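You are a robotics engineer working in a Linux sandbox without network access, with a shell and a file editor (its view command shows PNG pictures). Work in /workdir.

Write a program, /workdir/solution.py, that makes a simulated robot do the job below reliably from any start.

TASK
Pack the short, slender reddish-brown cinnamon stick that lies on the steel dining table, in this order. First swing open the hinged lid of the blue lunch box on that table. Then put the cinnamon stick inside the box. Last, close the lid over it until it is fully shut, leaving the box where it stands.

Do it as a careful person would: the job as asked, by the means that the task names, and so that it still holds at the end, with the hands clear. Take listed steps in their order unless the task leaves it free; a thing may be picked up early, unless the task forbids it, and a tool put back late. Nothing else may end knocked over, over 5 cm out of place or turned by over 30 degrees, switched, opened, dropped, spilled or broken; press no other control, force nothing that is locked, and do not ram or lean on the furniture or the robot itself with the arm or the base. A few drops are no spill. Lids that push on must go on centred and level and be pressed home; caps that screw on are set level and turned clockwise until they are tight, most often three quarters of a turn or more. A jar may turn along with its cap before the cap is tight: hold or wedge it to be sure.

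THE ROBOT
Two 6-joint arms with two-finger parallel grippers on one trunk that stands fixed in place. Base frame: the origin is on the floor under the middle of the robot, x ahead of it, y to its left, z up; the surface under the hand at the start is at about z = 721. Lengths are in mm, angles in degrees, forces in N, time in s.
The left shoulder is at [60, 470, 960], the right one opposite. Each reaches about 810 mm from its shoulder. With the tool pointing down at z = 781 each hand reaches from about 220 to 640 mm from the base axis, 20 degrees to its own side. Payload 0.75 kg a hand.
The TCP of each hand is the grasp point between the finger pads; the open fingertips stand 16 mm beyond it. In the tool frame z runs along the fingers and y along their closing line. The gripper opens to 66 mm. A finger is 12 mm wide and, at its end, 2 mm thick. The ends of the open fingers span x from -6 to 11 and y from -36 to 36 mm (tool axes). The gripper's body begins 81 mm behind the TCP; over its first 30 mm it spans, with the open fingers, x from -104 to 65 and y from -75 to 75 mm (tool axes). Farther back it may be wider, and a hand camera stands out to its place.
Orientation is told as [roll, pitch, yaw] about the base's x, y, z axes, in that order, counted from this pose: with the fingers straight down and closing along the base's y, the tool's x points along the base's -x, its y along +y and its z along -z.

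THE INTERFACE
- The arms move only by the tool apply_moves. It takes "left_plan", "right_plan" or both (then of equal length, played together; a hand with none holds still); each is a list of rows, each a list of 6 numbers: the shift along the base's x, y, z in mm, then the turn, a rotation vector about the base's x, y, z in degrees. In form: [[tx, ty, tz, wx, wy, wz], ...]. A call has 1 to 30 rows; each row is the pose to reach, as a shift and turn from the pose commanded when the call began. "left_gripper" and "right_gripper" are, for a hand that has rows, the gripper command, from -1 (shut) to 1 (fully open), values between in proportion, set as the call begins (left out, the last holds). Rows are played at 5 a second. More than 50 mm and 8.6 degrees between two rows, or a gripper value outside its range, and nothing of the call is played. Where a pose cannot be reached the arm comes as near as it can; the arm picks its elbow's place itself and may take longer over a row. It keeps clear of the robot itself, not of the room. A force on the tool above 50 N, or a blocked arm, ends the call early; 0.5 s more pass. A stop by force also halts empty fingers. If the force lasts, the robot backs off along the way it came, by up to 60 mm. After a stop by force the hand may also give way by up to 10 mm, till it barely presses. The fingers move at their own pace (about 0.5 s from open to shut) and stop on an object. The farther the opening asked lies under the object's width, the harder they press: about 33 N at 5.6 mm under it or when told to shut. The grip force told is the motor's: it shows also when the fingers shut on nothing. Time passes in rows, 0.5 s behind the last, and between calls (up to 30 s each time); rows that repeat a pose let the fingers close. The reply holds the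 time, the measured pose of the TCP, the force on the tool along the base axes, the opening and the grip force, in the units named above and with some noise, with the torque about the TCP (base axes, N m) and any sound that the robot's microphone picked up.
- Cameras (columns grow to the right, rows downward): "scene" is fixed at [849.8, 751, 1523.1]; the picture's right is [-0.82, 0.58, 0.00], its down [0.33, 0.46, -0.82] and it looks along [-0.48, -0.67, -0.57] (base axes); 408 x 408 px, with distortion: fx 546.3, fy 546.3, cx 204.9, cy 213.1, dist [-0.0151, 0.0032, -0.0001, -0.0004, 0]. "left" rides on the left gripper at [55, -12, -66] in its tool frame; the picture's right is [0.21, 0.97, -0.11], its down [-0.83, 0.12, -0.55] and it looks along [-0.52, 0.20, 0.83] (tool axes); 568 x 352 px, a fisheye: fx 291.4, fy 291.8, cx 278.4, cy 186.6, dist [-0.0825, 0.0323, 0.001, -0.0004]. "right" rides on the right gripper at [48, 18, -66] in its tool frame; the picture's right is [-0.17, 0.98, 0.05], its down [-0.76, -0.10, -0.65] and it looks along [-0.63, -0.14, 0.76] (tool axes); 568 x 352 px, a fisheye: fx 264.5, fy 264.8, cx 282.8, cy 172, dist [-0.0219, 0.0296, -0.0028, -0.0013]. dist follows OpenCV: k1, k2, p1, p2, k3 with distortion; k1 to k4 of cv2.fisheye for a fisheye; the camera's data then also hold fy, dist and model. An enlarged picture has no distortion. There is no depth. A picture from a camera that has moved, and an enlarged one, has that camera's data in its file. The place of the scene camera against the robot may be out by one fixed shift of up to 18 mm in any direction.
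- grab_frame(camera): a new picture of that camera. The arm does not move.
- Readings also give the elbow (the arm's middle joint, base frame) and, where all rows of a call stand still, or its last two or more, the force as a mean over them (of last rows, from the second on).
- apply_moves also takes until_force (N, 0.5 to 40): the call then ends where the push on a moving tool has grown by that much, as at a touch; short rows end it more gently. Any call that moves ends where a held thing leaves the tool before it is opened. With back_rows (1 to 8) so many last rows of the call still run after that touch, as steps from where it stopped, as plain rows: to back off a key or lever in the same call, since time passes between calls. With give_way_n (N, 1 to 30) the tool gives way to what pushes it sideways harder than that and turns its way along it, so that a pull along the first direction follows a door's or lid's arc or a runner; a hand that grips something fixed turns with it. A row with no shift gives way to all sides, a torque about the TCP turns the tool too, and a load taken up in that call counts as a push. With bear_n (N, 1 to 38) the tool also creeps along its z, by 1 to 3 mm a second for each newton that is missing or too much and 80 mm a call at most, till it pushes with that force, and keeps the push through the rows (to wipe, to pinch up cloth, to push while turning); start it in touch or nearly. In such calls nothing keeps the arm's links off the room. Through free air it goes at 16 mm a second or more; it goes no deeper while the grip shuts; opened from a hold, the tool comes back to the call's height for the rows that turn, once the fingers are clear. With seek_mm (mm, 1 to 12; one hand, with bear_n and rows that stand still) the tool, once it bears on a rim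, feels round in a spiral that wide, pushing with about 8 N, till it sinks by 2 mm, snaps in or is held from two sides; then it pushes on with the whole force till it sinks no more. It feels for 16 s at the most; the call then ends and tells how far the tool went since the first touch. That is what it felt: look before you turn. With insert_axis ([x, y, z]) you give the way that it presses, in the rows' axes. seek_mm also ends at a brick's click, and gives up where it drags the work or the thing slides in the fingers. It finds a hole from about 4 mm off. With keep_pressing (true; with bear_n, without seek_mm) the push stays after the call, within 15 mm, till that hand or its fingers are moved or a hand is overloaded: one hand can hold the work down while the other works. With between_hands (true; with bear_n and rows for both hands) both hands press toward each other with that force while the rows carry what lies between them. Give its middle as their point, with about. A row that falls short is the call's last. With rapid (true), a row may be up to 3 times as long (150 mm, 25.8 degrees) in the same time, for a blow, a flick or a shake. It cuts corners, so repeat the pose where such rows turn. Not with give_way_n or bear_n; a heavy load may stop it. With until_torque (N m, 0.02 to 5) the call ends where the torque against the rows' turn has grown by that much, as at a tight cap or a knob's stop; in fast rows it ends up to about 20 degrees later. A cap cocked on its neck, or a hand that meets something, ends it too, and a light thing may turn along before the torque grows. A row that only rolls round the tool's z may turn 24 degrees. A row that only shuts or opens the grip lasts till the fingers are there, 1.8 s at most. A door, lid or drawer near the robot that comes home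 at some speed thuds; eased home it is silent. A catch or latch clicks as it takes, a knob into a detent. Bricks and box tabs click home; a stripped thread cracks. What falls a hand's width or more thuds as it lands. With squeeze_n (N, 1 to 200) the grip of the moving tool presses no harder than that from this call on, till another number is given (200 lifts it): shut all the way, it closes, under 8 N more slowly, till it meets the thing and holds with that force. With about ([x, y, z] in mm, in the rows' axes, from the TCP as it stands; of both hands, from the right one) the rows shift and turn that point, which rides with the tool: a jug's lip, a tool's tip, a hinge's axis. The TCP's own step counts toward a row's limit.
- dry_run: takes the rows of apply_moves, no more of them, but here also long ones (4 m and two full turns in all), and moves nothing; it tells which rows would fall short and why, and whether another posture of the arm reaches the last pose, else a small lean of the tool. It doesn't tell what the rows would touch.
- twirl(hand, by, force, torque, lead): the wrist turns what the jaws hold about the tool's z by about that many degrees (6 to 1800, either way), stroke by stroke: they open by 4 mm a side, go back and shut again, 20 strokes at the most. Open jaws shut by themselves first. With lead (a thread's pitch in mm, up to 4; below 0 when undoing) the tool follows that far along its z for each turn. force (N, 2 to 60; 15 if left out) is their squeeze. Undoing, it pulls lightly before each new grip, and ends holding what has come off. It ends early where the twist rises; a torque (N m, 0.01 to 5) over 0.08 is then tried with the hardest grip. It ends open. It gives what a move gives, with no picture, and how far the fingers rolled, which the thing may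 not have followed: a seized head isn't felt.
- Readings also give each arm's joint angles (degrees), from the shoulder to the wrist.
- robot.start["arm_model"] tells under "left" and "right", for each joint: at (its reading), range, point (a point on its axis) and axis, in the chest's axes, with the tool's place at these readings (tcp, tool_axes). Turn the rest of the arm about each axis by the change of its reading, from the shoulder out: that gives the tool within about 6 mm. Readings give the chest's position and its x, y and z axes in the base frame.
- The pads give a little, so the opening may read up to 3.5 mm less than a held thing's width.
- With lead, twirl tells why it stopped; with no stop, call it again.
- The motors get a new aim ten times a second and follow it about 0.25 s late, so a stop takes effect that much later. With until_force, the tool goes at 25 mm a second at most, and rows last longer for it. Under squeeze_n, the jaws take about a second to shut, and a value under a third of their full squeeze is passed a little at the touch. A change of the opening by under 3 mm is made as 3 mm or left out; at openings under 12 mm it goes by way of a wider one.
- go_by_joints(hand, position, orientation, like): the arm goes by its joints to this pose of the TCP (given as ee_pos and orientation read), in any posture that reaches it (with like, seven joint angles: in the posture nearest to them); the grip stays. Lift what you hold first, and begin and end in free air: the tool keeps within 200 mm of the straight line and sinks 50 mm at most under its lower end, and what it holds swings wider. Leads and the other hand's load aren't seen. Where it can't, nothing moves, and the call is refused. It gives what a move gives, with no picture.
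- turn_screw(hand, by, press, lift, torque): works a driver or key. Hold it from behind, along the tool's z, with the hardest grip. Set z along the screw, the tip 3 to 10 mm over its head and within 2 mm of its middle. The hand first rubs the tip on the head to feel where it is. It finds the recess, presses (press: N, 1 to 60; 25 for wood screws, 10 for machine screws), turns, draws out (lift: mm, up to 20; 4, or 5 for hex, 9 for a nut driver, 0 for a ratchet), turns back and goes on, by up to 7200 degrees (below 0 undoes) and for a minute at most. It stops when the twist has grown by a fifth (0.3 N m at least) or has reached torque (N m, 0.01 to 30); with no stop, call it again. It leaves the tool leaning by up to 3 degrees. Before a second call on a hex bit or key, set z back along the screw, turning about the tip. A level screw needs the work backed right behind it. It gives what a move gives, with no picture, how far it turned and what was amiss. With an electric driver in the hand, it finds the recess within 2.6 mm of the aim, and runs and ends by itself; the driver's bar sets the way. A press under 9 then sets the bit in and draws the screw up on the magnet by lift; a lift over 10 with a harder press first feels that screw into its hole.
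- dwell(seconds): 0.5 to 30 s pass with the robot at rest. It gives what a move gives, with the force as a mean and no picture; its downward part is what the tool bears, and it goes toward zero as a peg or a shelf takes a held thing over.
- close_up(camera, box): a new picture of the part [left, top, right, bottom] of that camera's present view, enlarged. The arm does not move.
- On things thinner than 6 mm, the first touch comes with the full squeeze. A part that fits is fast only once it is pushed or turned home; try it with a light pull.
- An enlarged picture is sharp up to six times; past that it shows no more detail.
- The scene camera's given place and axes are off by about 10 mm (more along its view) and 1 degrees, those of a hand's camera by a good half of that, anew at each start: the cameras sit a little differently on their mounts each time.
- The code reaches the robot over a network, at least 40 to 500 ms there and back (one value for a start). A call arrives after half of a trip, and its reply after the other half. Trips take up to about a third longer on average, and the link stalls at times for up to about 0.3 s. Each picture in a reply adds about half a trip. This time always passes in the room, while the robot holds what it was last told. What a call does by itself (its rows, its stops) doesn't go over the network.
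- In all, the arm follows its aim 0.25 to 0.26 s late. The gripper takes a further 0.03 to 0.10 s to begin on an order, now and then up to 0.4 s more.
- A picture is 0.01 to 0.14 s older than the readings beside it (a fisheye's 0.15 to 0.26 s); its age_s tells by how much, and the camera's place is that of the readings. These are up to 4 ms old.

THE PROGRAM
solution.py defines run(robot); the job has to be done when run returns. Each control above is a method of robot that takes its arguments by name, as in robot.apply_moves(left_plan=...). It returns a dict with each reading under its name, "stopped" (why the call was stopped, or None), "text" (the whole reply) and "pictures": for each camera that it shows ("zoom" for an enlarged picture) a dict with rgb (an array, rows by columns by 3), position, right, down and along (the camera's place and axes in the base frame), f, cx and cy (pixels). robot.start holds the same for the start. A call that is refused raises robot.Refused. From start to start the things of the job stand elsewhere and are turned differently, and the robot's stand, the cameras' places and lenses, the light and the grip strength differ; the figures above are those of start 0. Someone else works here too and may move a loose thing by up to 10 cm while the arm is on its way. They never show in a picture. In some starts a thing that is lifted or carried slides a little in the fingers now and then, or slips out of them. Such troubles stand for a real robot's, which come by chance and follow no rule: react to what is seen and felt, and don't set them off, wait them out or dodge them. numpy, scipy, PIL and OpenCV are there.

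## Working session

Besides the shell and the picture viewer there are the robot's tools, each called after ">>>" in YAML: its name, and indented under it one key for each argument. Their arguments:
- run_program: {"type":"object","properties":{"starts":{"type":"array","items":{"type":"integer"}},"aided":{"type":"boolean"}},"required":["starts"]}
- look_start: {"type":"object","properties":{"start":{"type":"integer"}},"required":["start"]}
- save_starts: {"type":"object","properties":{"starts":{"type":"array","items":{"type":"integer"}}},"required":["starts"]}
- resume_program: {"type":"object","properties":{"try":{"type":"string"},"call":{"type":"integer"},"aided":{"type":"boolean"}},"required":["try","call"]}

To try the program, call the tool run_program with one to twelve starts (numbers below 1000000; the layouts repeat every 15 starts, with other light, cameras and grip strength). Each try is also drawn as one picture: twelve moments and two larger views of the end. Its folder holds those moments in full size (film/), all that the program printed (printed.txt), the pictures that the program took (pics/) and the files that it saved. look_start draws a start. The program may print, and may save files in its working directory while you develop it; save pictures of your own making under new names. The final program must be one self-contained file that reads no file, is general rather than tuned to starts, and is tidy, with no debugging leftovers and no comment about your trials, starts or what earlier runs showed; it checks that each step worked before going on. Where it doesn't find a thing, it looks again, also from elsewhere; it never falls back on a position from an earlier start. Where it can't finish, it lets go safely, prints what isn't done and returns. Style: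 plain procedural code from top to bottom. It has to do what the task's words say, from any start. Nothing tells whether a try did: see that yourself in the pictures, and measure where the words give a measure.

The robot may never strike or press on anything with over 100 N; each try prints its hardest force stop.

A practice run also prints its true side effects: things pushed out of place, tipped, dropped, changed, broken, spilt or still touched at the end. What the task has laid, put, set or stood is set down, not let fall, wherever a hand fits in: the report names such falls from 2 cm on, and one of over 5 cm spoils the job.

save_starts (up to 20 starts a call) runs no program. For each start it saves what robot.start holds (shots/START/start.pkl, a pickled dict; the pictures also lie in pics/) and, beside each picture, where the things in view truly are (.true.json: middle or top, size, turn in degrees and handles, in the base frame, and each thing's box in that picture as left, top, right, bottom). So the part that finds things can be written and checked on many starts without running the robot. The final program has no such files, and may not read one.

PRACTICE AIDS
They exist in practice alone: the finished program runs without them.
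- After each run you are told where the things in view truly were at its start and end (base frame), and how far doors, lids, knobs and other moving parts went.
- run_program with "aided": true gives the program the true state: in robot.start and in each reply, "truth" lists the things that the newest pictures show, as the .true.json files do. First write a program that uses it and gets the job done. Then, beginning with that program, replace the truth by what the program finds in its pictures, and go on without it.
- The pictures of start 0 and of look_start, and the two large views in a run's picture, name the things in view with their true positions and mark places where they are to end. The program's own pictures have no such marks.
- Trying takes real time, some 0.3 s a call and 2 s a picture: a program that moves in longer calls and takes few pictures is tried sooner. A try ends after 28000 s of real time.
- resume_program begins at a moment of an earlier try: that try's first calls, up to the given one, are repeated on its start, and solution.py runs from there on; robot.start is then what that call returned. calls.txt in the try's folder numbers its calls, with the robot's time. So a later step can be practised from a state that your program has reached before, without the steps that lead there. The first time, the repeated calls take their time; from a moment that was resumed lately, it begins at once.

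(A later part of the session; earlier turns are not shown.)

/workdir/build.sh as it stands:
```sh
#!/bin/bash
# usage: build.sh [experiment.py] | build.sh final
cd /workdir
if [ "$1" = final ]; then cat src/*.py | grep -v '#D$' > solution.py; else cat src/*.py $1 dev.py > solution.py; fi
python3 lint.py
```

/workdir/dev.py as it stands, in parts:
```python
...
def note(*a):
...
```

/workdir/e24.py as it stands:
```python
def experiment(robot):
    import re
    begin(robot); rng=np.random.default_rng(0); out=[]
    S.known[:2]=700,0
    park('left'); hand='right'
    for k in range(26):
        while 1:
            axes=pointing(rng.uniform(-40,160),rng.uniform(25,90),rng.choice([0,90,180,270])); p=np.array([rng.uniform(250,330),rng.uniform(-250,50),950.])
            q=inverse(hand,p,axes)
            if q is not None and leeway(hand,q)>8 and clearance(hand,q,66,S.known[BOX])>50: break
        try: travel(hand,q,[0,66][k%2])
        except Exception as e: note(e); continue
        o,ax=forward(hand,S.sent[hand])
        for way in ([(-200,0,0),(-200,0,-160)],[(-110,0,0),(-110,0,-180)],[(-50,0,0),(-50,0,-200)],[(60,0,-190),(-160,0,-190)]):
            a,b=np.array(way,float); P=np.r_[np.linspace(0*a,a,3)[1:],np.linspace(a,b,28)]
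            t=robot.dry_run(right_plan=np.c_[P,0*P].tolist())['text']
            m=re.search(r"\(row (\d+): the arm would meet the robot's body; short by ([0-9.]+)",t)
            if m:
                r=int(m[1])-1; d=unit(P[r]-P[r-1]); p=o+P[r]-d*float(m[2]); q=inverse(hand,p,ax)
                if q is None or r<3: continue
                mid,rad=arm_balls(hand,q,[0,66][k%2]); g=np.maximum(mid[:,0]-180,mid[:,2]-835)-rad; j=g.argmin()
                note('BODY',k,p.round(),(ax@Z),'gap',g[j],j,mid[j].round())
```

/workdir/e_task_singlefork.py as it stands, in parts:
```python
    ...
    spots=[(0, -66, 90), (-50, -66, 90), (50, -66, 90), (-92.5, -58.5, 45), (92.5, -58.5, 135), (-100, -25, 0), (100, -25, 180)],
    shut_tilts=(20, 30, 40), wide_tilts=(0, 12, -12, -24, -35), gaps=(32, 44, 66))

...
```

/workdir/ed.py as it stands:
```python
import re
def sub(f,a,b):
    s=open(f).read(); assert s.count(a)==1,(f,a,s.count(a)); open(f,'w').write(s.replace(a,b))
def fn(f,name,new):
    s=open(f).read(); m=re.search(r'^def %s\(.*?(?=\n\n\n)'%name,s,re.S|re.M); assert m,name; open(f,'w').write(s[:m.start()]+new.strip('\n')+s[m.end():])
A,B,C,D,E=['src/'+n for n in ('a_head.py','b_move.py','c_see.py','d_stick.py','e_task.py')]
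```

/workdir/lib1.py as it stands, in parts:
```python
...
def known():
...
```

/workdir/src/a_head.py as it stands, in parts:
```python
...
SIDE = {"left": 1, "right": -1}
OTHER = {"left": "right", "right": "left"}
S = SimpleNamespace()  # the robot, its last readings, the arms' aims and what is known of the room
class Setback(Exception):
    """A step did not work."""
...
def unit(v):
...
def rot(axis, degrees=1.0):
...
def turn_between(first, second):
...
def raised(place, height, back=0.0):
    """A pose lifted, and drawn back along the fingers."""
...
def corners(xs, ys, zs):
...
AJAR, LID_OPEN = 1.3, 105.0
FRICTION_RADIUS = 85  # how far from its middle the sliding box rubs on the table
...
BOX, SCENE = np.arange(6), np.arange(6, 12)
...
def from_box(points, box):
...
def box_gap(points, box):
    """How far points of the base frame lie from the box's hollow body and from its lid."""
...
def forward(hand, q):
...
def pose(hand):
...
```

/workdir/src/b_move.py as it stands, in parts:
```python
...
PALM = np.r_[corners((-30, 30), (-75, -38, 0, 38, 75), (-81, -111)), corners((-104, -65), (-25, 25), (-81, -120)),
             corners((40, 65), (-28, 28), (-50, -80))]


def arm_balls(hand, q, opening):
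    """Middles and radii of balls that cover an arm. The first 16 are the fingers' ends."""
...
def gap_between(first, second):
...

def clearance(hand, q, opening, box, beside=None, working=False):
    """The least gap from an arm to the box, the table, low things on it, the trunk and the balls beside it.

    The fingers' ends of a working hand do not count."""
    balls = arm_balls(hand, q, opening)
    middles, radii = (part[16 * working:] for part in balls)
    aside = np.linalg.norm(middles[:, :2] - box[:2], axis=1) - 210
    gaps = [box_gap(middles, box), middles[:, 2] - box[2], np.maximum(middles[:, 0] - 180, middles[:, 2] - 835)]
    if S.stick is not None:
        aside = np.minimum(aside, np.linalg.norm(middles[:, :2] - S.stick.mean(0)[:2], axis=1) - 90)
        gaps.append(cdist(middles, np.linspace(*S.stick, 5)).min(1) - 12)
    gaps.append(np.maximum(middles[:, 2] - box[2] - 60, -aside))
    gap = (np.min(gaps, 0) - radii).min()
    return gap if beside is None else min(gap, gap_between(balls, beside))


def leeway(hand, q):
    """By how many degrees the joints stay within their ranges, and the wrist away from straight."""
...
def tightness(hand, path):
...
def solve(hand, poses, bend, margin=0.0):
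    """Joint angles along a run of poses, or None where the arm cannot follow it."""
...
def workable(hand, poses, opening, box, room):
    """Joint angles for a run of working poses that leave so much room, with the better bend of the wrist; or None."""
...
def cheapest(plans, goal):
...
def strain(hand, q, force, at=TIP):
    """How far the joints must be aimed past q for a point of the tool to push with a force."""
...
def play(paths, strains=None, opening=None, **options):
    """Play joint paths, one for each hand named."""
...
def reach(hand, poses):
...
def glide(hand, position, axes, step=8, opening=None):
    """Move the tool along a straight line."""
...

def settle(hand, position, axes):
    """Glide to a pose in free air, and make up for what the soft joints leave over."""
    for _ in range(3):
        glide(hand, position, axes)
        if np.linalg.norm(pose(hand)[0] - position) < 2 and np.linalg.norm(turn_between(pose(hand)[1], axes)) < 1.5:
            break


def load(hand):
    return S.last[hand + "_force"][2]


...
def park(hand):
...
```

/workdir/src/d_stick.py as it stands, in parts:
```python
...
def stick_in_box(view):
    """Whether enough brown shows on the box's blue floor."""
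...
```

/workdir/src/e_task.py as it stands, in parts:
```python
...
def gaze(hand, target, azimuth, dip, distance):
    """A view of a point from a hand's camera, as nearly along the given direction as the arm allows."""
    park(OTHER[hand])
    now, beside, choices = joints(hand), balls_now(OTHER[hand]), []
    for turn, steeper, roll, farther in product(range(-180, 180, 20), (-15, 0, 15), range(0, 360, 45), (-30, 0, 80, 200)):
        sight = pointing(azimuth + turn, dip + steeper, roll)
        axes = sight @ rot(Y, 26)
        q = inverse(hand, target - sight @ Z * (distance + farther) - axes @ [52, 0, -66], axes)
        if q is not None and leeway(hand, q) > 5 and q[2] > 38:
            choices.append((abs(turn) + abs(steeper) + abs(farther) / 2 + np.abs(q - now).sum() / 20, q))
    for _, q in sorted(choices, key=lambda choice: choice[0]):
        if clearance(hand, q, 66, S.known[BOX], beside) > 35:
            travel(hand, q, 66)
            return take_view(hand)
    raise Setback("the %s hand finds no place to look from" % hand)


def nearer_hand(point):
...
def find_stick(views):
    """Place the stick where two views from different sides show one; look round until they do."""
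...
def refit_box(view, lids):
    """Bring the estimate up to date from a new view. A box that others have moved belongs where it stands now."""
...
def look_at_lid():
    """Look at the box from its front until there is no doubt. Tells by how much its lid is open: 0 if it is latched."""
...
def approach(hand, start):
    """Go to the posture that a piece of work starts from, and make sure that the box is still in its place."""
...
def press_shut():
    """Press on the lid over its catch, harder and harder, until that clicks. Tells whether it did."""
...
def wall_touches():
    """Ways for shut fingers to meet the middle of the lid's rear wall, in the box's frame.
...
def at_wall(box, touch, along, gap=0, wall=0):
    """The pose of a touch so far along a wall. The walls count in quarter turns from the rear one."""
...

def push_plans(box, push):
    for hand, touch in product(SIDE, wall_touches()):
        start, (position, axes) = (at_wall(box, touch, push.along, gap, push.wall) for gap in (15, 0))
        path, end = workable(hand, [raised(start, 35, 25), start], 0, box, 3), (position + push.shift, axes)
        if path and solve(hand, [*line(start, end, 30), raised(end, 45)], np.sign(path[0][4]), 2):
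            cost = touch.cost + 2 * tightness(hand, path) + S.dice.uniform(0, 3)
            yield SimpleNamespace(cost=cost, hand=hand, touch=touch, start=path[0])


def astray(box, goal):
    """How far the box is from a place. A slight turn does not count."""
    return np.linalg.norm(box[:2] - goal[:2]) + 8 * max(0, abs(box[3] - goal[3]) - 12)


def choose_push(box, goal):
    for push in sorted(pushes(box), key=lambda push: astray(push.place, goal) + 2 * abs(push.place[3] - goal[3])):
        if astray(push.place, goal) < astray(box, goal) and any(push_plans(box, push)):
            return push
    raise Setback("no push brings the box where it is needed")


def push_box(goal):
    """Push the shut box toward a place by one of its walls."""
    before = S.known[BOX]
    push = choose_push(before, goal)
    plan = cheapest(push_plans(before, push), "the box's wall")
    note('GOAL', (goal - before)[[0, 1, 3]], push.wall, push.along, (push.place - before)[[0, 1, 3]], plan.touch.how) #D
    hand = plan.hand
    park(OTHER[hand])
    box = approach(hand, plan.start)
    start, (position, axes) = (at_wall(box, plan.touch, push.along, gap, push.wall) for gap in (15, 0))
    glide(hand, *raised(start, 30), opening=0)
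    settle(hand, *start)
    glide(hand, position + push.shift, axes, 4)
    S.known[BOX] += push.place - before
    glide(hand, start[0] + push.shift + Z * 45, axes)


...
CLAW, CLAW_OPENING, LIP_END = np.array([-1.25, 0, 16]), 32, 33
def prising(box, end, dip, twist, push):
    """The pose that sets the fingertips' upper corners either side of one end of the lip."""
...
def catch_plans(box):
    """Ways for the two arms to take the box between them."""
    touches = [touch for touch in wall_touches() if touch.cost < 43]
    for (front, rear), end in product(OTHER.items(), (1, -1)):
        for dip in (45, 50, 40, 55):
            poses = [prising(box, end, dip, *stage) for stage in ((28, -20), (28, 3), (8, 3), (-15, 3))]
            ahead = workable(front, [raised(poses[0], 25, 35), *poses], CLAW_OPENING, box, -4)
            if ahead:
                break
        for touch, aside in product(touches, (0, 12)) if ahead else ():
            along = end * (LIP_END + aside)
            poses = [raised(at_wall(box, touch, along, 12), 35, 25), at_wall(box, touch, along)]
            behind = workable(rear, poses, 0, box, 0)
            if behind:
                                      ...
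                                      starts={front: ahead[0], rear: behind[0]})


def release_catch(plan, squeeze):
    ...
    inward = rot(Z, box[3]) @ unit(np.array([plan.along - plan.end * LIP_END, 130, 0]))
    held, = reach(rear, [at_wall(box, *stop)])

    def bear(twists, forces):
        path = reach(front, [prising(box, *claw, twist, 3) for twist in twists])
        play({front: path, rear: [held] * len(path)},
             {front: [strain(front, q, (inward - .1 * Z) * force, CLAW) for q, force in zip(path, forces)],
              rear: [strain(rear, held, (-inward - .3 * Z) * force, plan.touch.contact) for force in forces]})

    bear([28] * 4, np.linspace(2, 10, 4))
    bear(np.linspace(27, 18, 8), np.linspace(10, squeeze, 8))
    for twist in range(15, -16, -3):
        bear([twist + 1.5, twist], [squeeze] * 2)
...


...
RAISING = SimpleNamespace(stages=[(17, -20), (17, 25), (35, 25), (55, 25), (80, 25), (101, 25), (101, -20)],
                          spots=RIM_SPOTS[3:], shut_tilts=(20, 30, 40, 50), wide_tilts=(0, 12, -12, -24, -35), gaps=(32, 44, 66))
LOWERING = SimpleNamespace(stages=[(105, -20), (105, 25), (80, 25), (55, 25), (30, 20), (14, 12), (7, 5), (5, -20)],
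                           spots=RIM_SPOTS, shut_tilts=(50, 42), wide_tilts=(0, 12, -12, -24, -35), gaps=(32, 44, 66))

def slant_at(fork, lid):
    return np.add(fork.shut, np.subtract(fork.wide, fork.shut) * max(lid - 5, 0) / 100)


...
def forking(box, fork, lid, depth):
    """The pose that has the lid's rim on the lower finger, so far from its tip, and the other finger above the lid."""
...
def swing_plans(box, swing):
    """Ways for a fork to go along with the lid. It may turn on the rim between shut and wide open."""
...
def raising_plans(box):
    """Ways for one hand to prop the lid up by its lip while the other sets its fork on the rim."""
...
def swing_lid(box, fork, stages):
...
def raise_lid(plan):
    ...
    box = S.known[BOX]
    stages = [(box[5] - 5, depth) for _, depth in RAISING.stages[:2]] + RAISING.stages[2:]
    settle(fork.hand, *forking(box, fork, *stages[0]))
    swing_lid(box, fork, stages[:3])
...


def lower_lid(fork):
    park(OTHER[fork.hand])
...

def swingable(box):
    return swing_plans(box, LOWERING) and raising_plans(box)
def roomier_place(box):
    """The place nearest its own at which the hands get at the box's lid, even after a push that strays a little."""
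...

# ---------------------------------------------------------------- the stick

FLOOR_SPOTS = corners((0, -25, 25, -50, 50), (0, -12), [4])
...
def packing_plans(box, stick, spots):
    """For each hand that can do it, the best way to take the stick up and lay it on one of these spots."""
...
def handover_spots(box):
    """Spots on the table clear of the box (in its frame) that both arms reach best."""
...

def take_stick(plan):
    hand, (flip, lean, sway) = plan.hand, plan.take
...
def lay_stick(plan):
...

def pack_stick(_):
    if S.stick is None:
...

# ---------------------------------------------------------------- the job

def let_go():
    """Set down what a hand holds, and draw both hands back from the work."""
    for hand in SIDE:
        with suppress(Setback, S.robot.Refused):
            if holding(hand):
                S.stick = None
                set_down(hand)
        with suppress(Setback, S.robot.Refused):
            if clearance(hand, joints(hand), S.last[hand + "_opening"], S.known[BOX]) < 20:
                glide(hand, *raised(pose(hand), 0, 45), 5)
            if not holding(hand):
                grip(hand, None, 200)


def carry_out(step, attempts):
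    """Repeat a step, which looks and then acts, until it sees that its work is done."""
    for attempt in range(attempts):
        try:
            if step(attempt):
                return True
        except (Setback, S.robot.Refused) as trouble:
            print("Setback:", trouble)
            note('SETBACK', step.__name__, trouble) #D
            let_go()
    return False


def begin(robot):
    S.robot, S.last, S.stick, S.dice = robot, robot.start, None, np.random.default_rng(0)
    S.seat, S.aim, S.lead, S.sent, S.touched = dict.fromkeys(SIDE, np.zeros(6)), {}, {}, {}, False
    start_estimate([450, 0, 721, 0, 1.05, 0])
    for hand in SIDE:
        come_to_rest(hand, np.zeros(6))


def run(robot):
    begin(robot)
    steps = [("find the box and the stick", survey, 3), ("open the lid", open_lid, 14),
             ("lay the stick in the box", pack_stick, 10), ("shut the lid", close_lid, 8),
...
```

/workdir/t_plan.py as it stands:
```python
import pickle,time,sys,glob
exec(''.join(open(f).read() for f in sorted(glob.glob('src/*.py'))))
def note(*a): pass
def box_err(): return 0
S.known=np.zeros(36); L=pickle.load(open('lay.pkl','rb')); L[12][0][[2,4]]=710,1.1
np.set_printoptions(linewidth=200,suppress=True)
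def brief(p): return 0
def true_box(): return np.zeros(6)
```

```bash
cd /workdir && python3 - <<'E'
from ed import *
fn(B,'clearance','''
def clearance(hand, q, opening, box, beside=None, working=False):
    """The least gap from an arm to the box, the table, low things on it, the trunk and the balls beside it.

    The fingers' ends of a working hand count only against the trunk."""
    balls = arm_balls(hand, q, opening)
    trunk = (balls[0][:, [0, 2]] - TRUNK_EDGE).max(1) - balls[1]
    middles, radii = (part[16 * working:] for part in balls)
    aside = np.linalg.norm(middles[:, :2] - box[:2], axis=1) - 210
    gaps = [box_gap(middles, box), middles[:, 2] - box[2]]
    if S.stick is not None:
        aside = np.minimum(aside, np.linalg.norm(middles[:, :2] - S.stick.mean(0)[:2], axis=1) - 90)
        gaps.append(cdist(middles, np.linspace(*S.stick, 5)).min(1) - 12)
    gaps.append(np.maximum(middles[:, 2] - box[2] - 60, -aside))
    gap = min((np.min(gaps, 0) - radii).min(), trunk.min())
    return gap if beside is None else min(gap, gap_between(balls, beside))
''')
sub(B,'''             corners((40, 65), (-28, 28), (-50, -80))]
''','''             corners((40, 65), (-28, 28), (-50, -80))]
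TRUNK_EDGE = 183, 835  # x and z
''')
fn(B,'settle','''
def settle(hand, position, axes):
    """Glide to a pose in free air, and make up for what the soft joints leave over."""
    for _ in range(3):
        glide(hand, position, axes)
        miss = np.linalg.norm(pose(hand)[0] - position)
        if miss < 2 and np.linalg.norm(turn_between(pose(hand)[1], axes)) < 1.5:
            break
    if miss > 15:
        raise Setback("the %s hand does not get to its place" % hand)
''')
# pushing
fn(E,'pushes','''
def astray(box, goal):
    """How far the box is from a place. A slight turn does not count."""
    return np.linalg.norm(box[:2] - goal[:2]) + 6 * max(0, abs(box[3] - goal[3]) - 14)


def pushes(box, goal):
    """Pushes that bring the shut box nearer a place and keep it off the stick. One that misses its middle turns it."""
    within = max(np.linalg.norm((box - goal)[:2]), 35)
    for distance, wall, slant, lever in product(range(10, 150, 5), range(4), (0, -.13, .13, -.25, .25), (0, -1, 1)):
        depth, width = ((66, 60), (100, 32))[wall % 2]
        frame, along = rot(Z, box[3] + 90 * wall), lever * width or -slant * depth
        contact, shift = frame @ [along, depth, 0] * box[4], frame @ unit(np.array([slant, -1, 0])) * distance
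        turn = np.degrees(np.cross(contact, shift)[2] / (contact @ contact + FRICTION_RADIUS ** 2))
        place = box + np.r_[contact + shift - rot(Z, turn) @ contact, turn, 0, 0]
        if (astray(place, goal) < astray(box, goal) - 4 and np.linalg.norm((place - goal)[:2]) < within
                and (S.stick is None or box_gap(S.stick, place).min() > 25)):
            cost = 4 * astray(place, goal) + 6 * abs(place[3] - goal[3])
            yield SimpleNamespace(cost=cost, wall=wall, along=along, shift=shift, place=place)
''')
s=open(E).read()
i=s.index('def push_plans'); j=s.index('def push_box')
s=s[:i]+'''def push_plans(box, goal):
    @lru_cache(None)
    def stances(wall, along):
        starts = [(touch, at_wall(box, touch, along, 15, wall)) for touch in wall_touches()]
        return [(hand, touch, start, path) for hand, (touch, start) in product(SIDE, starts)
                if (path := workable(hand, [raised(start, 35, 25), start], 0, box, 3))]

    for push in pushes(box, goal):
        for hand, touch, start, path in stances(push.wall, push.along):
            end = at_wall(box, touch, push.along, 0, push.wall)[0] + push.shift, start[1]
            if solve(hand, [start, end, raised(end, 45)], np.sign(path[0][4]), 2):
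                cost = push.cost + touch.cost + 2 * tightness(hand, path) + S.dice.uniform(0, 3)
                yield SimpleNamespace(cost=cost, hand=hand, touch=touch, push=push, start=path[0])


'''+s[j:]
open(E,'w').write(s)
sub(E,'''    push = choose_push(before, goal)
    plan = cheapest(push_plans(before, push), "the box's wall")
''','''    plan = cheapest(push_plans(before, goal), "the box's wall")
    hand, push = plan.hand, plan.push
''')
sub(E,'''#D
    hand = plan.hand
    park(OTHER[hand])
    box = approach(hand, plan.start)
''','''#D
    park(OTHER[hand])
    box = approach(hand, plan.start)
''')
sub(E,'''    S.known[BOX] += push.place - before
''','''    S.known[BOX], S.touched = box + push.place - before, True
''')
E
cat > t_n2.py <<'E'
from t_plan import *
S.dice=np.random.default_rng(0)
def go(box,goal):
    t=time.time(); q=cheapest(push_plans(box,goal),'w'); p=q.push
    print('   goal',(goal-S.home)[:2].round(),'wall',p.wall,'along',round(p.along),'->',(p.place-S.home)[[0,1,3]].round(),q.hand,q.touch.how,round(q.cost-p.cost),'t',round(time.time()-t))
    return p.place
for k in map(int,sys.argv[1:]):
    box0,stick=L[k]; box=np.r_[box0[:5],0.]; S.stick=np.array(stick); S.home=box; P=list(catch_plans(box)); t=time.time()
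    R=swingable(box); print(k,'raise at home',len(R),R and round(min(p.cost for p in R)))
    while not P: box=go(box,roomier_place(box)); P=list(catch_plans(box))
    p=min(P,key=lambda p:p.cost); print('   catch',len(P),round(p.cost),p.touch.how,p.along,'t',round(time.time()-t),flush=True)
    S.stick=None
    for _ in range(4):
        if astray(box,S.home)>15: box=go(box,S.home)
E
(timeout 500 python3 t_n2.py 4 6 7 > /tmp/a.txt 2>&1 &  timeout 500 python3 t_n2.py 9 13 14 > /tmp/b.txt 2>&1; wait; cat /tmp/a.txt /tmp/b.txt)
```

```text
4 raise at home 158 34
   goal [-67.  22.] wall 3 along -32 -> [-8. 34.  1.] right (-25, 56, 180, 0, 8) 14 t 1
   goal [-76.  24.] wall 1 along 32 -> [-18.   6.   0.] left (25, 56, 180, 0, 8) 14 t 1
   goal [-67.  21.] wall 0 along 60 -> [-59.  31.  -9.] right (-135, 56, 0, 7, 49) 90 t 1
   catch 12 32 (-70, 42, 270, 0, 8) 45 t 47
   goal [0. 0.] wall 2 along 16 -> [-1.  3. -9.] left (0, 42, 0, 0, 8) 10 t 11
6 raise at home 0 []
   goal [ 36. -18.] wall 2 along 16 -> [39. -8.  0.] left (0, 80, 0, 1, 9) 18 t 9
   catch 6 56 (-90, 56, 270, 10, 23) 33 t 20
   goal [0. 0.] wall 0 along 16 -> [0. 0. 0.] left (70, 42, 90, 0, 8) 15 t 6
7 raise at home 0 []
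   goal [-64. -89.] wall 0 along -16 -> [-59. -46.   0.] left (70, 42, 90, 0, 8) 18 t 14
   goal [-64. -89.] wall 1 along 32 -> [-54. -86.  -1.] left (0, 42, 90, -5, 8) 11 t 8
   catch 94 29 (70, 42, 90, 0, 8) 33 t 57
   goal [0. 0.] wall 2 along -16 -> [ 22. -28.  -1.] left (0, 42, 0, 0, 8) 9 t 15
   goal [0. 0.] wall 3 along -25 -> [ 1. -0. -1.] left (-135, 56, 270, 12, 54) 92 t 1
9 raise at home 5 34
   goal [-51.  48.] wall 1 along 32 -> [-61.  34.  -1.] right (-70, 56, 90, 0, 8) 40 t 6
   catch 259 16 (0, 42, 0, 0, 8) 33 t 15
   goal [0. 0.] wall 3 along 25 -> [ 1.  1. -1.] right (0, 56, 0, 0, 8) 13 t 17
13 raise at home 48 31
   goal [-18.  24.] wall 3 along -25 -> [-17.  25.   0.] right (-45, 42, 0, -1, 8) 15 t 4
   catch 6 31 (70, 42, 90, 0, 8) -45 t 18
   goal [0. 0.] wall 1 along -25 -> [0. 0. 0.] left (-25, 56, 180, 0, 8) 15 t 6
14 raise at home 230 42
   goal [-24.  32.] wall 1 along 32 -> [-31.  25.  -1.] right (0, 56, 180, 1, 8) 12 t 8
   catch 168 19 (25, 42, 0, 0, 8) 33 t 18
   goal [0. 0.] wall 3 along 25 -> [ 1.  1. -1.] right (-70, 56, 90, 0, 8) 19 t 5
```

```bash
cd /workdir && python3 - <<'E'
from ed import *
sub(E,"if touch.cost < 43]","if touch.cost < 39]")
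sub(E,'''    held, = reach(rear, [at_wall(box, *stop)])

    def bear(twists, forces):
        path = reach(front, [prising(box, *claw, twist, 3) for twist in twists])
        play({front: path, rear: [held] * len(path)},
             {front: [strain(front, q, (inward - .1 * Z) * force, CLAW) for q, force in zip(path, forces)],
              rear: [strain(rear, held, (-inward - .3 * Z) * force, plan.touch.contact) for force in forces]})

    bear([28] * 4, np.linspace(2, 10, 4))
    bear(np.linspace(27, 18, 8), np.linspace(10, squeeze, 8))
''','''    held = reach(rear, [at_wall(box, *stop)])
    holds = {front: SimpleNamespace(way=inward, down=.1, contact=CLAW, lowest=np.inf),
             rear: SimpleNamespace(way=-inward, down=.3, contact=plan.touch.contact, lowest=0)}

    def bear(twists, forces):
        """Squeeze the box and twist the claw. A hand that is borne upward presses down the harder."""
        paths = {front: reach(front, [prising(box, *claw, twist, 3) for twist in twists]), rear: held * len(twists)}
        play(paths, {hand: [strain(hand, q, (hold.way - hold.down * Z) * force, hold.contact)
                            for q, force in zip(paths[hand], forces)] for hand, hold in holds.items()})
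        for hand, hold in holds.items():
            height = pose(hand)[0][2] - forward(hand, paths[hand][-1])[0][2]
            hold.lowest = min(hold.lowest, height)
            hold.down = min(hold.down + (height - hold.lowest) / 40, .65)
        note('down', *[hold.down for hold in holds.values()]) #D

    bear([28] * 4, np.linspace(2, 10, 4))
    for twist, force in zip((25, 22, 18), np.linspace(10, squeeze, 4)[1:]):
        bear([twist + 1.5, twist], [force - 1, force])
''')
sub(E,"shut_tilts=(20, 30, 40, 50), wide_tilts=(0, 12","shut_tilts=(20, 30, 40), wide_tilts=(0, 12")
sub(E,'''def slant_at(fork, lid):''','''def from_angle(swing, lid):
    """What is left of a swing from this angle of the lid on."""
    rest = [stage for stage in swing.stages[2:] if (stage[0] - lid) * np.sign(swing.stages[-1][0] - lid) > 3]
    return SimpleNamespace(**vars(swing) | {"stages": [(lid, -20), (lid, 25)] + rest})


def slant_at(fork, lid):''')
sub(E,'''    stages = [(box[5] - 5, depth) for _, depth in RAISING.stages[:2]] + RAISING.stages[2:]
''','''    stages = from_angle(RAISING, min(box[5] - 5, 28)).stages
''')
fn(E,'lower_lid','''
def fork_lid(swing):
    fork = cheapest(swing_plans(S.known[BOX], swing), "the lid's rim")
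    park(OTHER[fork.hand])
    box = approach(fork.hand, fork.path[0])
    settle(fork.hand, *forking(box, fork, *swing.stages[0]))
    swing_lid(box, fork, swing.stages)
''')
s=open(E).read()
i=s.index('def swingable'); j=s.index('# ---------------------------------------------------------------- the stick')
s=s[:i]+s[j:]
i=s.index('def pack_stick'); j=s.index('def let_go')
s=s[:i]+'''# ---------------------------------------------------------------- the job

def within_reach(box):
    """Whether the hands can swing the lid both ways and lay the stick in, with the box in this place."""
    return stick_plans(np.r_[box[:5], LID_OPEN]) and swing_plans(box, LOWERING) and raising_plans(box)


def roomier_place(box):
    """The place nearest its own at which the hands get at the box, even after a push that strays a little."""
    strays = [side * stray for stray in np.diag([7, 7, 0, 3, 0, 0])[[3, 0, 1]] for side in (1, -1)]
    for distance, azimuth in product(range(10, 150, 10), range(0, 360, 15)):
        place = np.r_[S.home[:2] + distance * rot(Z, box[3] + azimuth)[:2, 0], box[2:]]
        if (astray(box, place) > 15 and box_gap(S.stick, place).min() > 25
                and all(any(catch_plans(place + stray)) for stray in strays) and within_reach(place)):
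            return place
    raise Setback("the arms cannot get at both sides of the box")


def open_lid(attempt):
    lid = look_at_lid()
    box = S.known[BOX]
    if lid > 92:
        return True
    if lid > 30:
        fork_lid(from_angle(RAISING, lid - 5))
    elif lid and within_reach(box):
        raise_lid(cheapest(raising_plans(box), "the lid's rim"))
    elif not lid and any(catch_plans(box)) and within_reach(box):
        release_catch(cheapest(catch_plans(box), "the catch"), min(13 + 2 * attempt, 20))
    else:
        push_box(roomier_place(box))
    return False


def pack_stick(_):
    if S.stick is None:
        middle = from_box([0, 0, 10], S.known)
        view = gaze(nearer_hand(middle), middle, S.known[3] + 90, 75, 240)
        if refit_box(view, {LID_OPEN: 2}) and stick_in_box(view):
            return True
        find_stick([])
    plan = cheapest(stick_plans(S.known[BOX]), "the stick")
    park(OTHER[plan.hand])
    take_stick(plan)
    S.stick = None
    lay_stick(plan)
    return False


def close_lid(_):
    lid = look_at_lid()
    if lid > 30:
        fork_lid(from_angle(LOWERING, lid))
        return False
    clicked = press_shut()
    return look_at_lid() <= 2 * AJAR * clicked


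def return_box(_):
    if astray(S.known, S.home) > 15:
        push_box(S.home)
        look_at_lid()
    return astray(S.known, S.home) <= 15


'''+s[j:]
s=s.replace('''def take_stick(plan):''','''def stick_plans(box):
    """Ways to lay the stick in the box; else ways to lay it where the other hand can take it there."""
    def helps(plan):
        stick = from_box(plan.lay[0] + np.outer([-25, 25], rot(Z, plan.lay[1]) @ X), box)
        return packing_plans(box, stick, FLOOR_SPOTS)

    return (packing_plans(box, S.stick, FLOOR_SPOTS)
            or [plan for spot in handover_spots(box) for plan in packing_plans(box, S.stick, [spot]) if helps(plan)])


def take_stick(plan):''')
open(E,'w').write(s)
E
sed -i 's/R=swingable(box); print(k,.raise at home.,len(R),R and round(min(p.cost for p in R)))/R=within_reach(box); print(k,"home",len(R),R and round(min(p.cost for p in R)))/; s/while not P:/while not (P and within_reach(box)):/' t_n2.py; sed -i "s/p.touch.how,p.along,'t'/p.touch.how,p.along,'raise',round(min(p.cost for p in raising_plans(box))),'t'/" t_n2.py
./build.sh; (timeout 570 python3 t_n2.py 4 6 7 0 1 2 3 > /tmp/a.txt 2>&1 &  timeout 570 python3 t_n2.py 9 13 14 5 8 10 11 12 > /tmp/b.txt 2>&1; wait; cat /tmp/a.txt /tmp/b.txt)
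```

```text
4 home 188 34
   goal [-86.  28.] wall 3 along -32 -> [-9. 39.  1.] right (-25, 56, 180, 0, 8) 14 t 2
   goal [-86.  26.] wall 1 along 32 -> [-20.   6.   0.] left (25, 56, 0, 0, 8) 14 t 1
   goal [-86.  27.] wall 0 along 60 -> [-73.  37. -11.] right (-135, 56, 0, 7, 49) 89 t 2
   catch 22 24 (-70, 42, 270, 0, 8) 33 raise 15 t 69
   goal [0. 0.] wall 2 along 16 -> [ -3.   0. -11.] left (0, 42, 0, 0, 8) 11 t 14
6 home 0 []
   goal [ 36. -18.] wall 2 along 16 -> [39. -8.  0.] left (0, 80, 180, -1, 8) 19 t 10
   catch 2 57 (-80, 42, 90, 18, 17) 45 raise 31 t 36
   goal [0. 0.] wall 0 along 16 -> [0. 0. 0.] left (70, 42, 90, 0, 8) 17 t 6
7 home 0 []
   goal [-64. -89.] wall 0 along -16 -> [-59. -46.   0.] left (70, 42, 90, 0, 8) 16 t 15
   goal [-64. -89.] wall 1 along 32 -> [-54. -86.  -1.] left (0, 42, 270, 5, 8) 11 t 8
   catch 86 29 (70, 42, 90, 0, 8) 33 raise 21 t 68
   goal [0. 0.] wall 2 along -16 -> [ 22. -28.  -1.] left (0, 42, 0, 0, 8) 9 t 16
   goal [0. 0.] wall 3 along -32 -> [-0. -1. -0.] left (-135, 56, 90, 13, 53) 94 t 1
0 home 103 17
   catch 365 12 (0, 42, 0, 0, 8) -33 raise 17 t 15
1 home 83 21
   catch 196 17 (0, 42, 0, 0, 8) 33 raise 21 t 13
2 home 120 25
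   catch 207 19 (25, 42, 0, 0, 8) -33 raise 25 t 12
3 home 125 32
   catch 48 24 (60, 42, 90, -1, 8) -33 raise 33 t 13
9 home 5 35
   goal [-51.  48.] wall 1 along 32 -> [-57.  32.  -1.] right (-70, 56, 90, 0, 8) 40 t 7
   catch 244 21 (0, 42, 0, 0, 8) 33 raise 32 t 23
   goal [0. 0.] wall 3 along 25 -> [ 1.  1. -1.] left (0, 56, 0, 0, 8) 12 t 17
13 home 48 29
   goal [-18.  24.] wall 3 along -25 -> [-17.  25.   0.] right (-25, 56, 90, 4, 8) 15 t 5
   catch 4 31 (70, 42, 90, 0, 8) -45 raise 25 t 33
   goal [0. 0.] wall 1 along -25 -> [0. 0. 0.] left (-25, 56, 0, 0, 8) 15 t 6
14 home 120 43
   goal [-24.  32.] wall 1 along 25 -> [-32.  24.   0.] right (0, 56, 0, 0, 8) 12 t 9
   catch 159 19 (25, 42, 0, 0, 8) 33 raise 34 t 25
   goal [0. 0.] wall 3 along 32 -> [-1. -1. -1.] right (-70, 56, 90, 0, 8) 19 t 5
5 home 133 9
   catch 30 30 (70, 42, 90, 0, 8) 33 raise 6 t 15
8 home 41 18
   catch 87 31 (-60, 42, 90, 1, 8) -33 raise 17 t 11
10 home 193 18
   catch 4 34 (70, 42, 90, 0, 8) -45 raise 20 t 15
11 home 207 22
   catch 291 12 (0, 42, 0, 0, 8) -33 raise 22 t 23
12 home 129 18
   catch 8 29 (70, 42, 90, 0, 8) -33 raise 18 t 12
```

>>> run_program:
  starts: [154,109,164,156,163,157,160,162]
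  aided: true

```text
start 154: the program ran to its end; ended at 884 s after 294 calls; force stops 0; side effects: none; picture: runs/051_start154/film.png
truly, at the start (base frame, mm): lunch box lid middle [552.0, -23.0, 784.0], turned to -0.0 degrees (shut 0.0, open 105.0); cinnamon quill middle [343.0, 143.0, 723.0], turned 128.0 degrees; lunch box middle [555.0, -23.0, 739.0], turned -93.0 degrees; chopstick middle [400.0, 277.0, 720.0], turned -4.0 degrees; chopstick middle [401.0, 291.0, 720.0], turned -4.0 degrees; table drawer middle [368.0, 102.0, 620.0], slid to 0.0 (shut 0.0, open 255.0)
truly, at the end (base frame, mm): lunch box lid middle [577.0, 6.0, 784.0], turned to -0.0 degrees (shut 0.0, open 105.0); cinnamon quill middle [579.0, 4.0, 727.0], turned -122.0 degrees; used rice bowl middle [408.0, 376.0, 744.0], turned -94.0 degrees; chopstick middle [401.0, 291.0, 720.0], turned -4.0 degrees; chopstick middle [400.0, 277.0, 720.0], turned -4.0 degrees
truly, parts that move: lunch box lid turns from 0 (shut) to 105 (open) degrees: -0 at the start, -0 to 105 on the way, -0 at the end; table drawer slides from 0 (shut) to 255 (open) mm: 0 at the start, 0 to 0 on the way, 0 at the end
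Done: find the box and the stick
Setback: the box has been moved
Setback: the lid did not come up
Done: open the lid
Done: lay the stick in the box
Done: shut the lid
Done: leave the box in its place

start 109: the program ran to its end; ended at 793 s after 189 calls; force stops 0; side effects: none; picture: runs/051_start109/film.png
truly, at the start (base frame, mm): lunch box lid middle [552.0, -23.0, 784.0], turned to -0.0 degrees (shut 0.0, open 105.0); cinnamon quill middle [343.0, 143.0, 723.0], turned 128.0 degrees; chopstick middle [400.0, 277.0, 720.0], turned -4.0 degrees; chopstick middle [401.0, 291.0, 720.0], turned -4.0 degrees; used rice bowl middle [408.0, 376.0, 744.0], turned -94.0 degrees; lunch box middle [555.0, -23.0, 739.0], turned -93.0 degrees
truly, at the end (base frame, mm): lunch box lid middle [570.0, -14.0, 784.0], turned to -0.0 degrees (shut 0.0, open 105.0); cinnamon quill middle [343.0, 143.0, 723.0], turned 128.0 degrees; used rice bowl middle [408.0, 376.0, 744.0], turned -94.0 degrees; chopstick middle [401.0, 291.0, 720.0], turned -4.0 degrees; chopstick middle [400.0, 277.0, 720.0], turned -4.0 degrees
truly, parts that move: lunch box lid turns from 0 (shut) to 105 (open) degrees: -0 at the start, -0 to -0 on the way, -0 at the end; table drawer slides from 0 (shut) to 255 (open) mm: 0 at the start, 0 to 0 on the way, 0 at the end
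Done: find the box and the stick
Not done: open the lid
Not done: lay the stick in the box
Not done: shut the lid
Not done: leave the box in its place

start 164: the program ran to its end; ended at 608 s after 238 calls; force stops 0; side effects: none; picture: runs/051_start164/film.png
truly, at the start (base frame, mm): lunch box lid middle [348.0, -170.0, 790.0], turned to -0.0 degrees (shut 0.0, open 105.0); cinnamon quill middle [294.0, -12.0, 730.0], turned -126.0 degrees; lunch box middle [347.0, -172.0, 745.0], turned 157.0 degrees; chopstick middle [371.0, 154.0, 727.0], turned -4.0 degrees; chopstick middle [372.0, 168.0, 727.0], turned -4.0 degrees; used rice bowl middle [379.0, 253.0, 751.0], turned -94.0 degrees; table drawer middle [396.0, 31.0, 627.0], slid to 0.0 (shut 0.0, open 255.0)
truly, at the end (base frame, mm): lunch box lid middle [347.0, -179.0, 790.0], turned to -0.0 degrees (shut 0.0, open 105.0); cinnamon quill middle [351.0, -172.0, 734.0], turned -124.0 degrees; used rice bowl middle [379.0, 253.0, 751.0], turned -94.0 degrees; lunch box middle [345.0, -181.0, 745.0], turned 146.0 degrees; chopstick middle [372.0, 168.0, 727.0], turned -4.0 degrees; chopstick middle [371.0, 154.0, 727.0], turned -4.0 degrees
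truly, parts that move: lunch box lid turns from 0 (shut) to 105 (open) degrees: -0 at the start, -0 to 104.3 on the way, -0 at the end; table drawer slides from 0 (shut) to 255 (open) mm: 0 at the start, 0 to 0 on the way, 0 at the end
Done: find the box and the stick
Done: open the lid
Done: lay the stick in the box
Done: shut the lid
Setback: the right hand does not get to its place
Setback: the right hand does not get to its place
Done: leave the box in its place

start 156: the program ran to its end; ended at 632 s after 243 calls; force stops 0; side effects: none; picture: runs/051_start156/film.png
truly, at the start (base frame, mm): lunch box lid middle [347.0, 107.0, 785.0], turned to -0.0 degrees (shut 0.0, open 105.0); cinnamon quill middle [247.0, -63.0, 728.0], turned -45.0 degrees; lunch box top [349.0, 107.0, 726.0], turned -87.0 degrees; used rice bowl middle [291.0, 376.0, 749.0], turned -93.0 degrees; chopstick middle [308.0, 265.0, 726.0], turned 3.0 degrees; chopstick middle [309.0, 251.0, 726.0], turned 3.0 degrees; lunch box middle [349.0, 107.0, 743.0], turned -87.0 degrees
truly, at the end (base frame, mm): lunch box lid middle [351.0, 105.0, 785.0], turned to -0.0 degrees (shut 0.0, open 105.0); lunch box top [353.0, 106.0, 726.0], turned -79.0 degrees; used rice bowl middle [291.0, 376.0, 749.0], turned -93.0 degrees; chopstick middle [308.0, 265.0, 726.0], turned 3.0 degrees; chopstick middle [309.0, 251.0, 726.0], turned 3.0 degrees; lunch box middle [353.0, 106.0, 743.0], turned -79.0 degrees
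truly, parts that move: lunch box lid turns from 0 (shut) to 105 (open) degrees: -0 at the start, -0 to 105 on the way, -0 at the end; table drawer slides from 0 (shut) to 255 (open) mm: 0 at the start, 0 to 0 on the way, 0 at the end
Done: find the box and the stick
Done: open the lid
Done: lay the stick in the box
Done: shut the lid
Done: leave the box in its place

start 163: the program ran to its end; ended at 514 s after 220 calls; force stops 0; side effects: none; picture: runs/051_start163/film.png
truly, at the start (base frame, mm): lunch box lid middle [490.0, -139.0, 782.0], turned to -0.0 degrees (shut 0.0, open 105.0); cinnamon quill middle [294.0, -134.0, 726.0], turned -149.0 degrees; chopstick middle [432.0, 9.0, 723.0], turned -5.0 degrees; chopstick middle [433.0, 23.0, 723.0], turned -5.0 degrees; used rice bowl middle [489.0, 130.0, 747.0], turned -87.0 degrees; lunch box middle [493.0, -138.0, 740.0], turned -69.0 degrees
truly, at the end (base frame, mm): lunch box lid middle [487.0, -141.0, 782.0], turned to -0.0 degrees (shut 0.0, open 105.0); cinnamon quill middle [502.0, -132.0, 730.0], turned -159.0 degrees; lunch box middle [489.0, -140.0, 740.0], turned -69.0 degrees; used rice bowl middle [488.0, 131.0, 747.0], turned -88.0 degrees
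truly, parts that move: lunch box lid turns from 0 (shut) to 105 (open) degrees: -0 at the start, -0 to 105 on the way, -0 at the end; table drawer slides from 0 (shut) to 255 (open) mm: 0 at the start, 0 to 0 on the way, 0 at the end
Done: find the box and the stick
Done: open the lid
Done: lay the stick in the box
Done: shut the lid
Done: leave the box in its place

start 157: the program ran to its end; ended at 625 s after 223 calls; force stops 0; side effects: none; picture: runs/051_start157/film.png
truly, at the start (base frame, mm): lunch box lid middle [511.0, 223.0, 790.0], turned to -0.0 degrees (shut 0.0, open 105.0); cinnamon quill middle [310.0, 202.0, 727.0], turned 111.0 degrees; used rice bowl middle [357.0, 471.0, 748.0], turned -104.0 degrees; chopstick middle [420.0, 371.0, 724.0], turned 4.0 degrees; chopstick middle [419.0, 385.0, 724.0], turned 4.0 degrees; lunch box middle [513.0, 224.0, 743.0], turned -66.0 degrees; table drawer middle [416.0, 173.0, 624.0], slid to 0.0 (shut 0.0, open 255.0)
truly, at the end (base frame, mm): lunch box lid middle [512.0, 217.0, 790.0], turned to -0.0 degrees (shut 0.0, open 105.0); cinnamon quill middle [521.0, 208.0, 731.0], turned -178.0 degrees; used rice bowl middle [357.0, 471.0, 748.0], turned -104.0 degrees; chopstick middle [420.0, 371.0, 724.0], turned 4.0 degrees; chopstick middle [419.0, 385.0, 724.0], turned 4.0 degrees; lunch box middle [514.0, 218.0, 743.0], turned -59.0 degrees
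truly, parts that move: lunch box lid turns from 0 (shut) to 105 (open) degrees: -0 at the start, -0 to 105 on the way, -0 at the end; table drawer slides from 0 (shut) to 255 (open) mm: 0 at the start, 0 to 0 on the way, 0 at the end
Done: find the box and the stick
Done: open the lid
Done: lay the stick in the box
Done: shut the lid
Done: leave the box in its place

start 160: the program ran to its end; ended at 425 s after 187 calls; force stops 0; side effects: none; picture: runs/051_start160/film.png
truly, at the start (base frame, mm): lunch box lid middle [543.0, -141.0, 797.0], turned to -0.0 degrees (shut 0.0, open 105.0); cinnamon quill middle [419.0, 64.0, 732.0], turned 134.0 degrees; lunch box middle [546.0, -139.0, 749.0], turned -48.0 degrees; chopstick middle [556.0, 163.0, 729.0], turned 6.0 degrees; chopstick middle [517.0, 262.0, 729.0], turned 1.0 degrees; table drawer middle [419.0, 87.0, 629.0], slid to 0.0 (shut 0.0, open 255.0)
truly, at the end (base frame, mm): lunch box lid middle [558.0, -131.0, 797.0], turned to -0.0 degrees (shut 0.0, open 105.0); cinnamon quill middle [566.0, -112.0, 736.0], turned 43.0 degrees; used rice bowl middle [510.0, 356.0, 752.0], turned -124.0 degrees; chopstick middle [517.0, 262.0, 729.0], turned 1.0 degrees
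truly, parts that move: lunch box lid turns from 0 (shut) to 105 (open) degrees: -0 at the start, -0 to 105 on the way, -0 at the end; table drawer slides from 0 (shut) to 255 (open) mm: 0 at the start, 0 to 0 on the way, 0 at the end
Done: find the box and the stick
Done: open the lid
Done: lay the stick in the box
Done: shut the lid
Done: leave the box in its place

start 162: the program ran to its end; ended at 435 s after 183 calls; force stops 0; side effects: none; picture: runs/051_start162/film.png
truly, at the start (base frame, mm): lunch box lid middle [536.0, -102.0, 780.0], turned to -0.0 degrees (shut 0.0, open 105.0); cinnamon quill middle [321.0, -83.0, 717.0], turned -171.0 degrees; chopstick middle [459.0, 164.0, 713.0], turned -16.0 degrees; chopstick middle [458.0, 217.0, 713.0], turned -13.0 degrees; lunch box middle [538.0, -100.0, 733.0], turned -53.0 degrees; table drawer middle [382.0, 85.0, 613.0], slid to 0.0 (shut 0.0, open 255.0); used rice bowl middle [552.0, 331.0, 737.0], turned -73.0 degrees
truly, at the end (base frame, mm): lunch box lid middle [544.0, -98.0, 780.0], turned to -0.0 degrees (shut 0.0, open 105.0); cinnamon quill middle [545.0, -102.0, 721.0], turned 163.0 degrees; lunch box top [546.0, -96.0, 715.0], turned -49.0 degrees; chopstick middle [458.0, 217.0, 713.0], turned -13.0 degrees; used rice bowl middle [552.0, 331.0, 737.0], turned -73.0 degrees; chopstick middle [459.0, 164.0, 713.0], turned -16.0 degrees
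truly, parts that move: lunch box lid turns from 0 (shut) to 105 (open) degrees: -0 at the start, -0 to 105 on the way, -0 at the end; table drawer slides from 0 (shut) to 255 (open) mm: 0 at the start, 0 to 0 on the way, 0 at the end
Done: find the box and the stick
Done: open the lid
Done: lay the stick in the box
Done: shut the lid
Done: leave the box in its place
```

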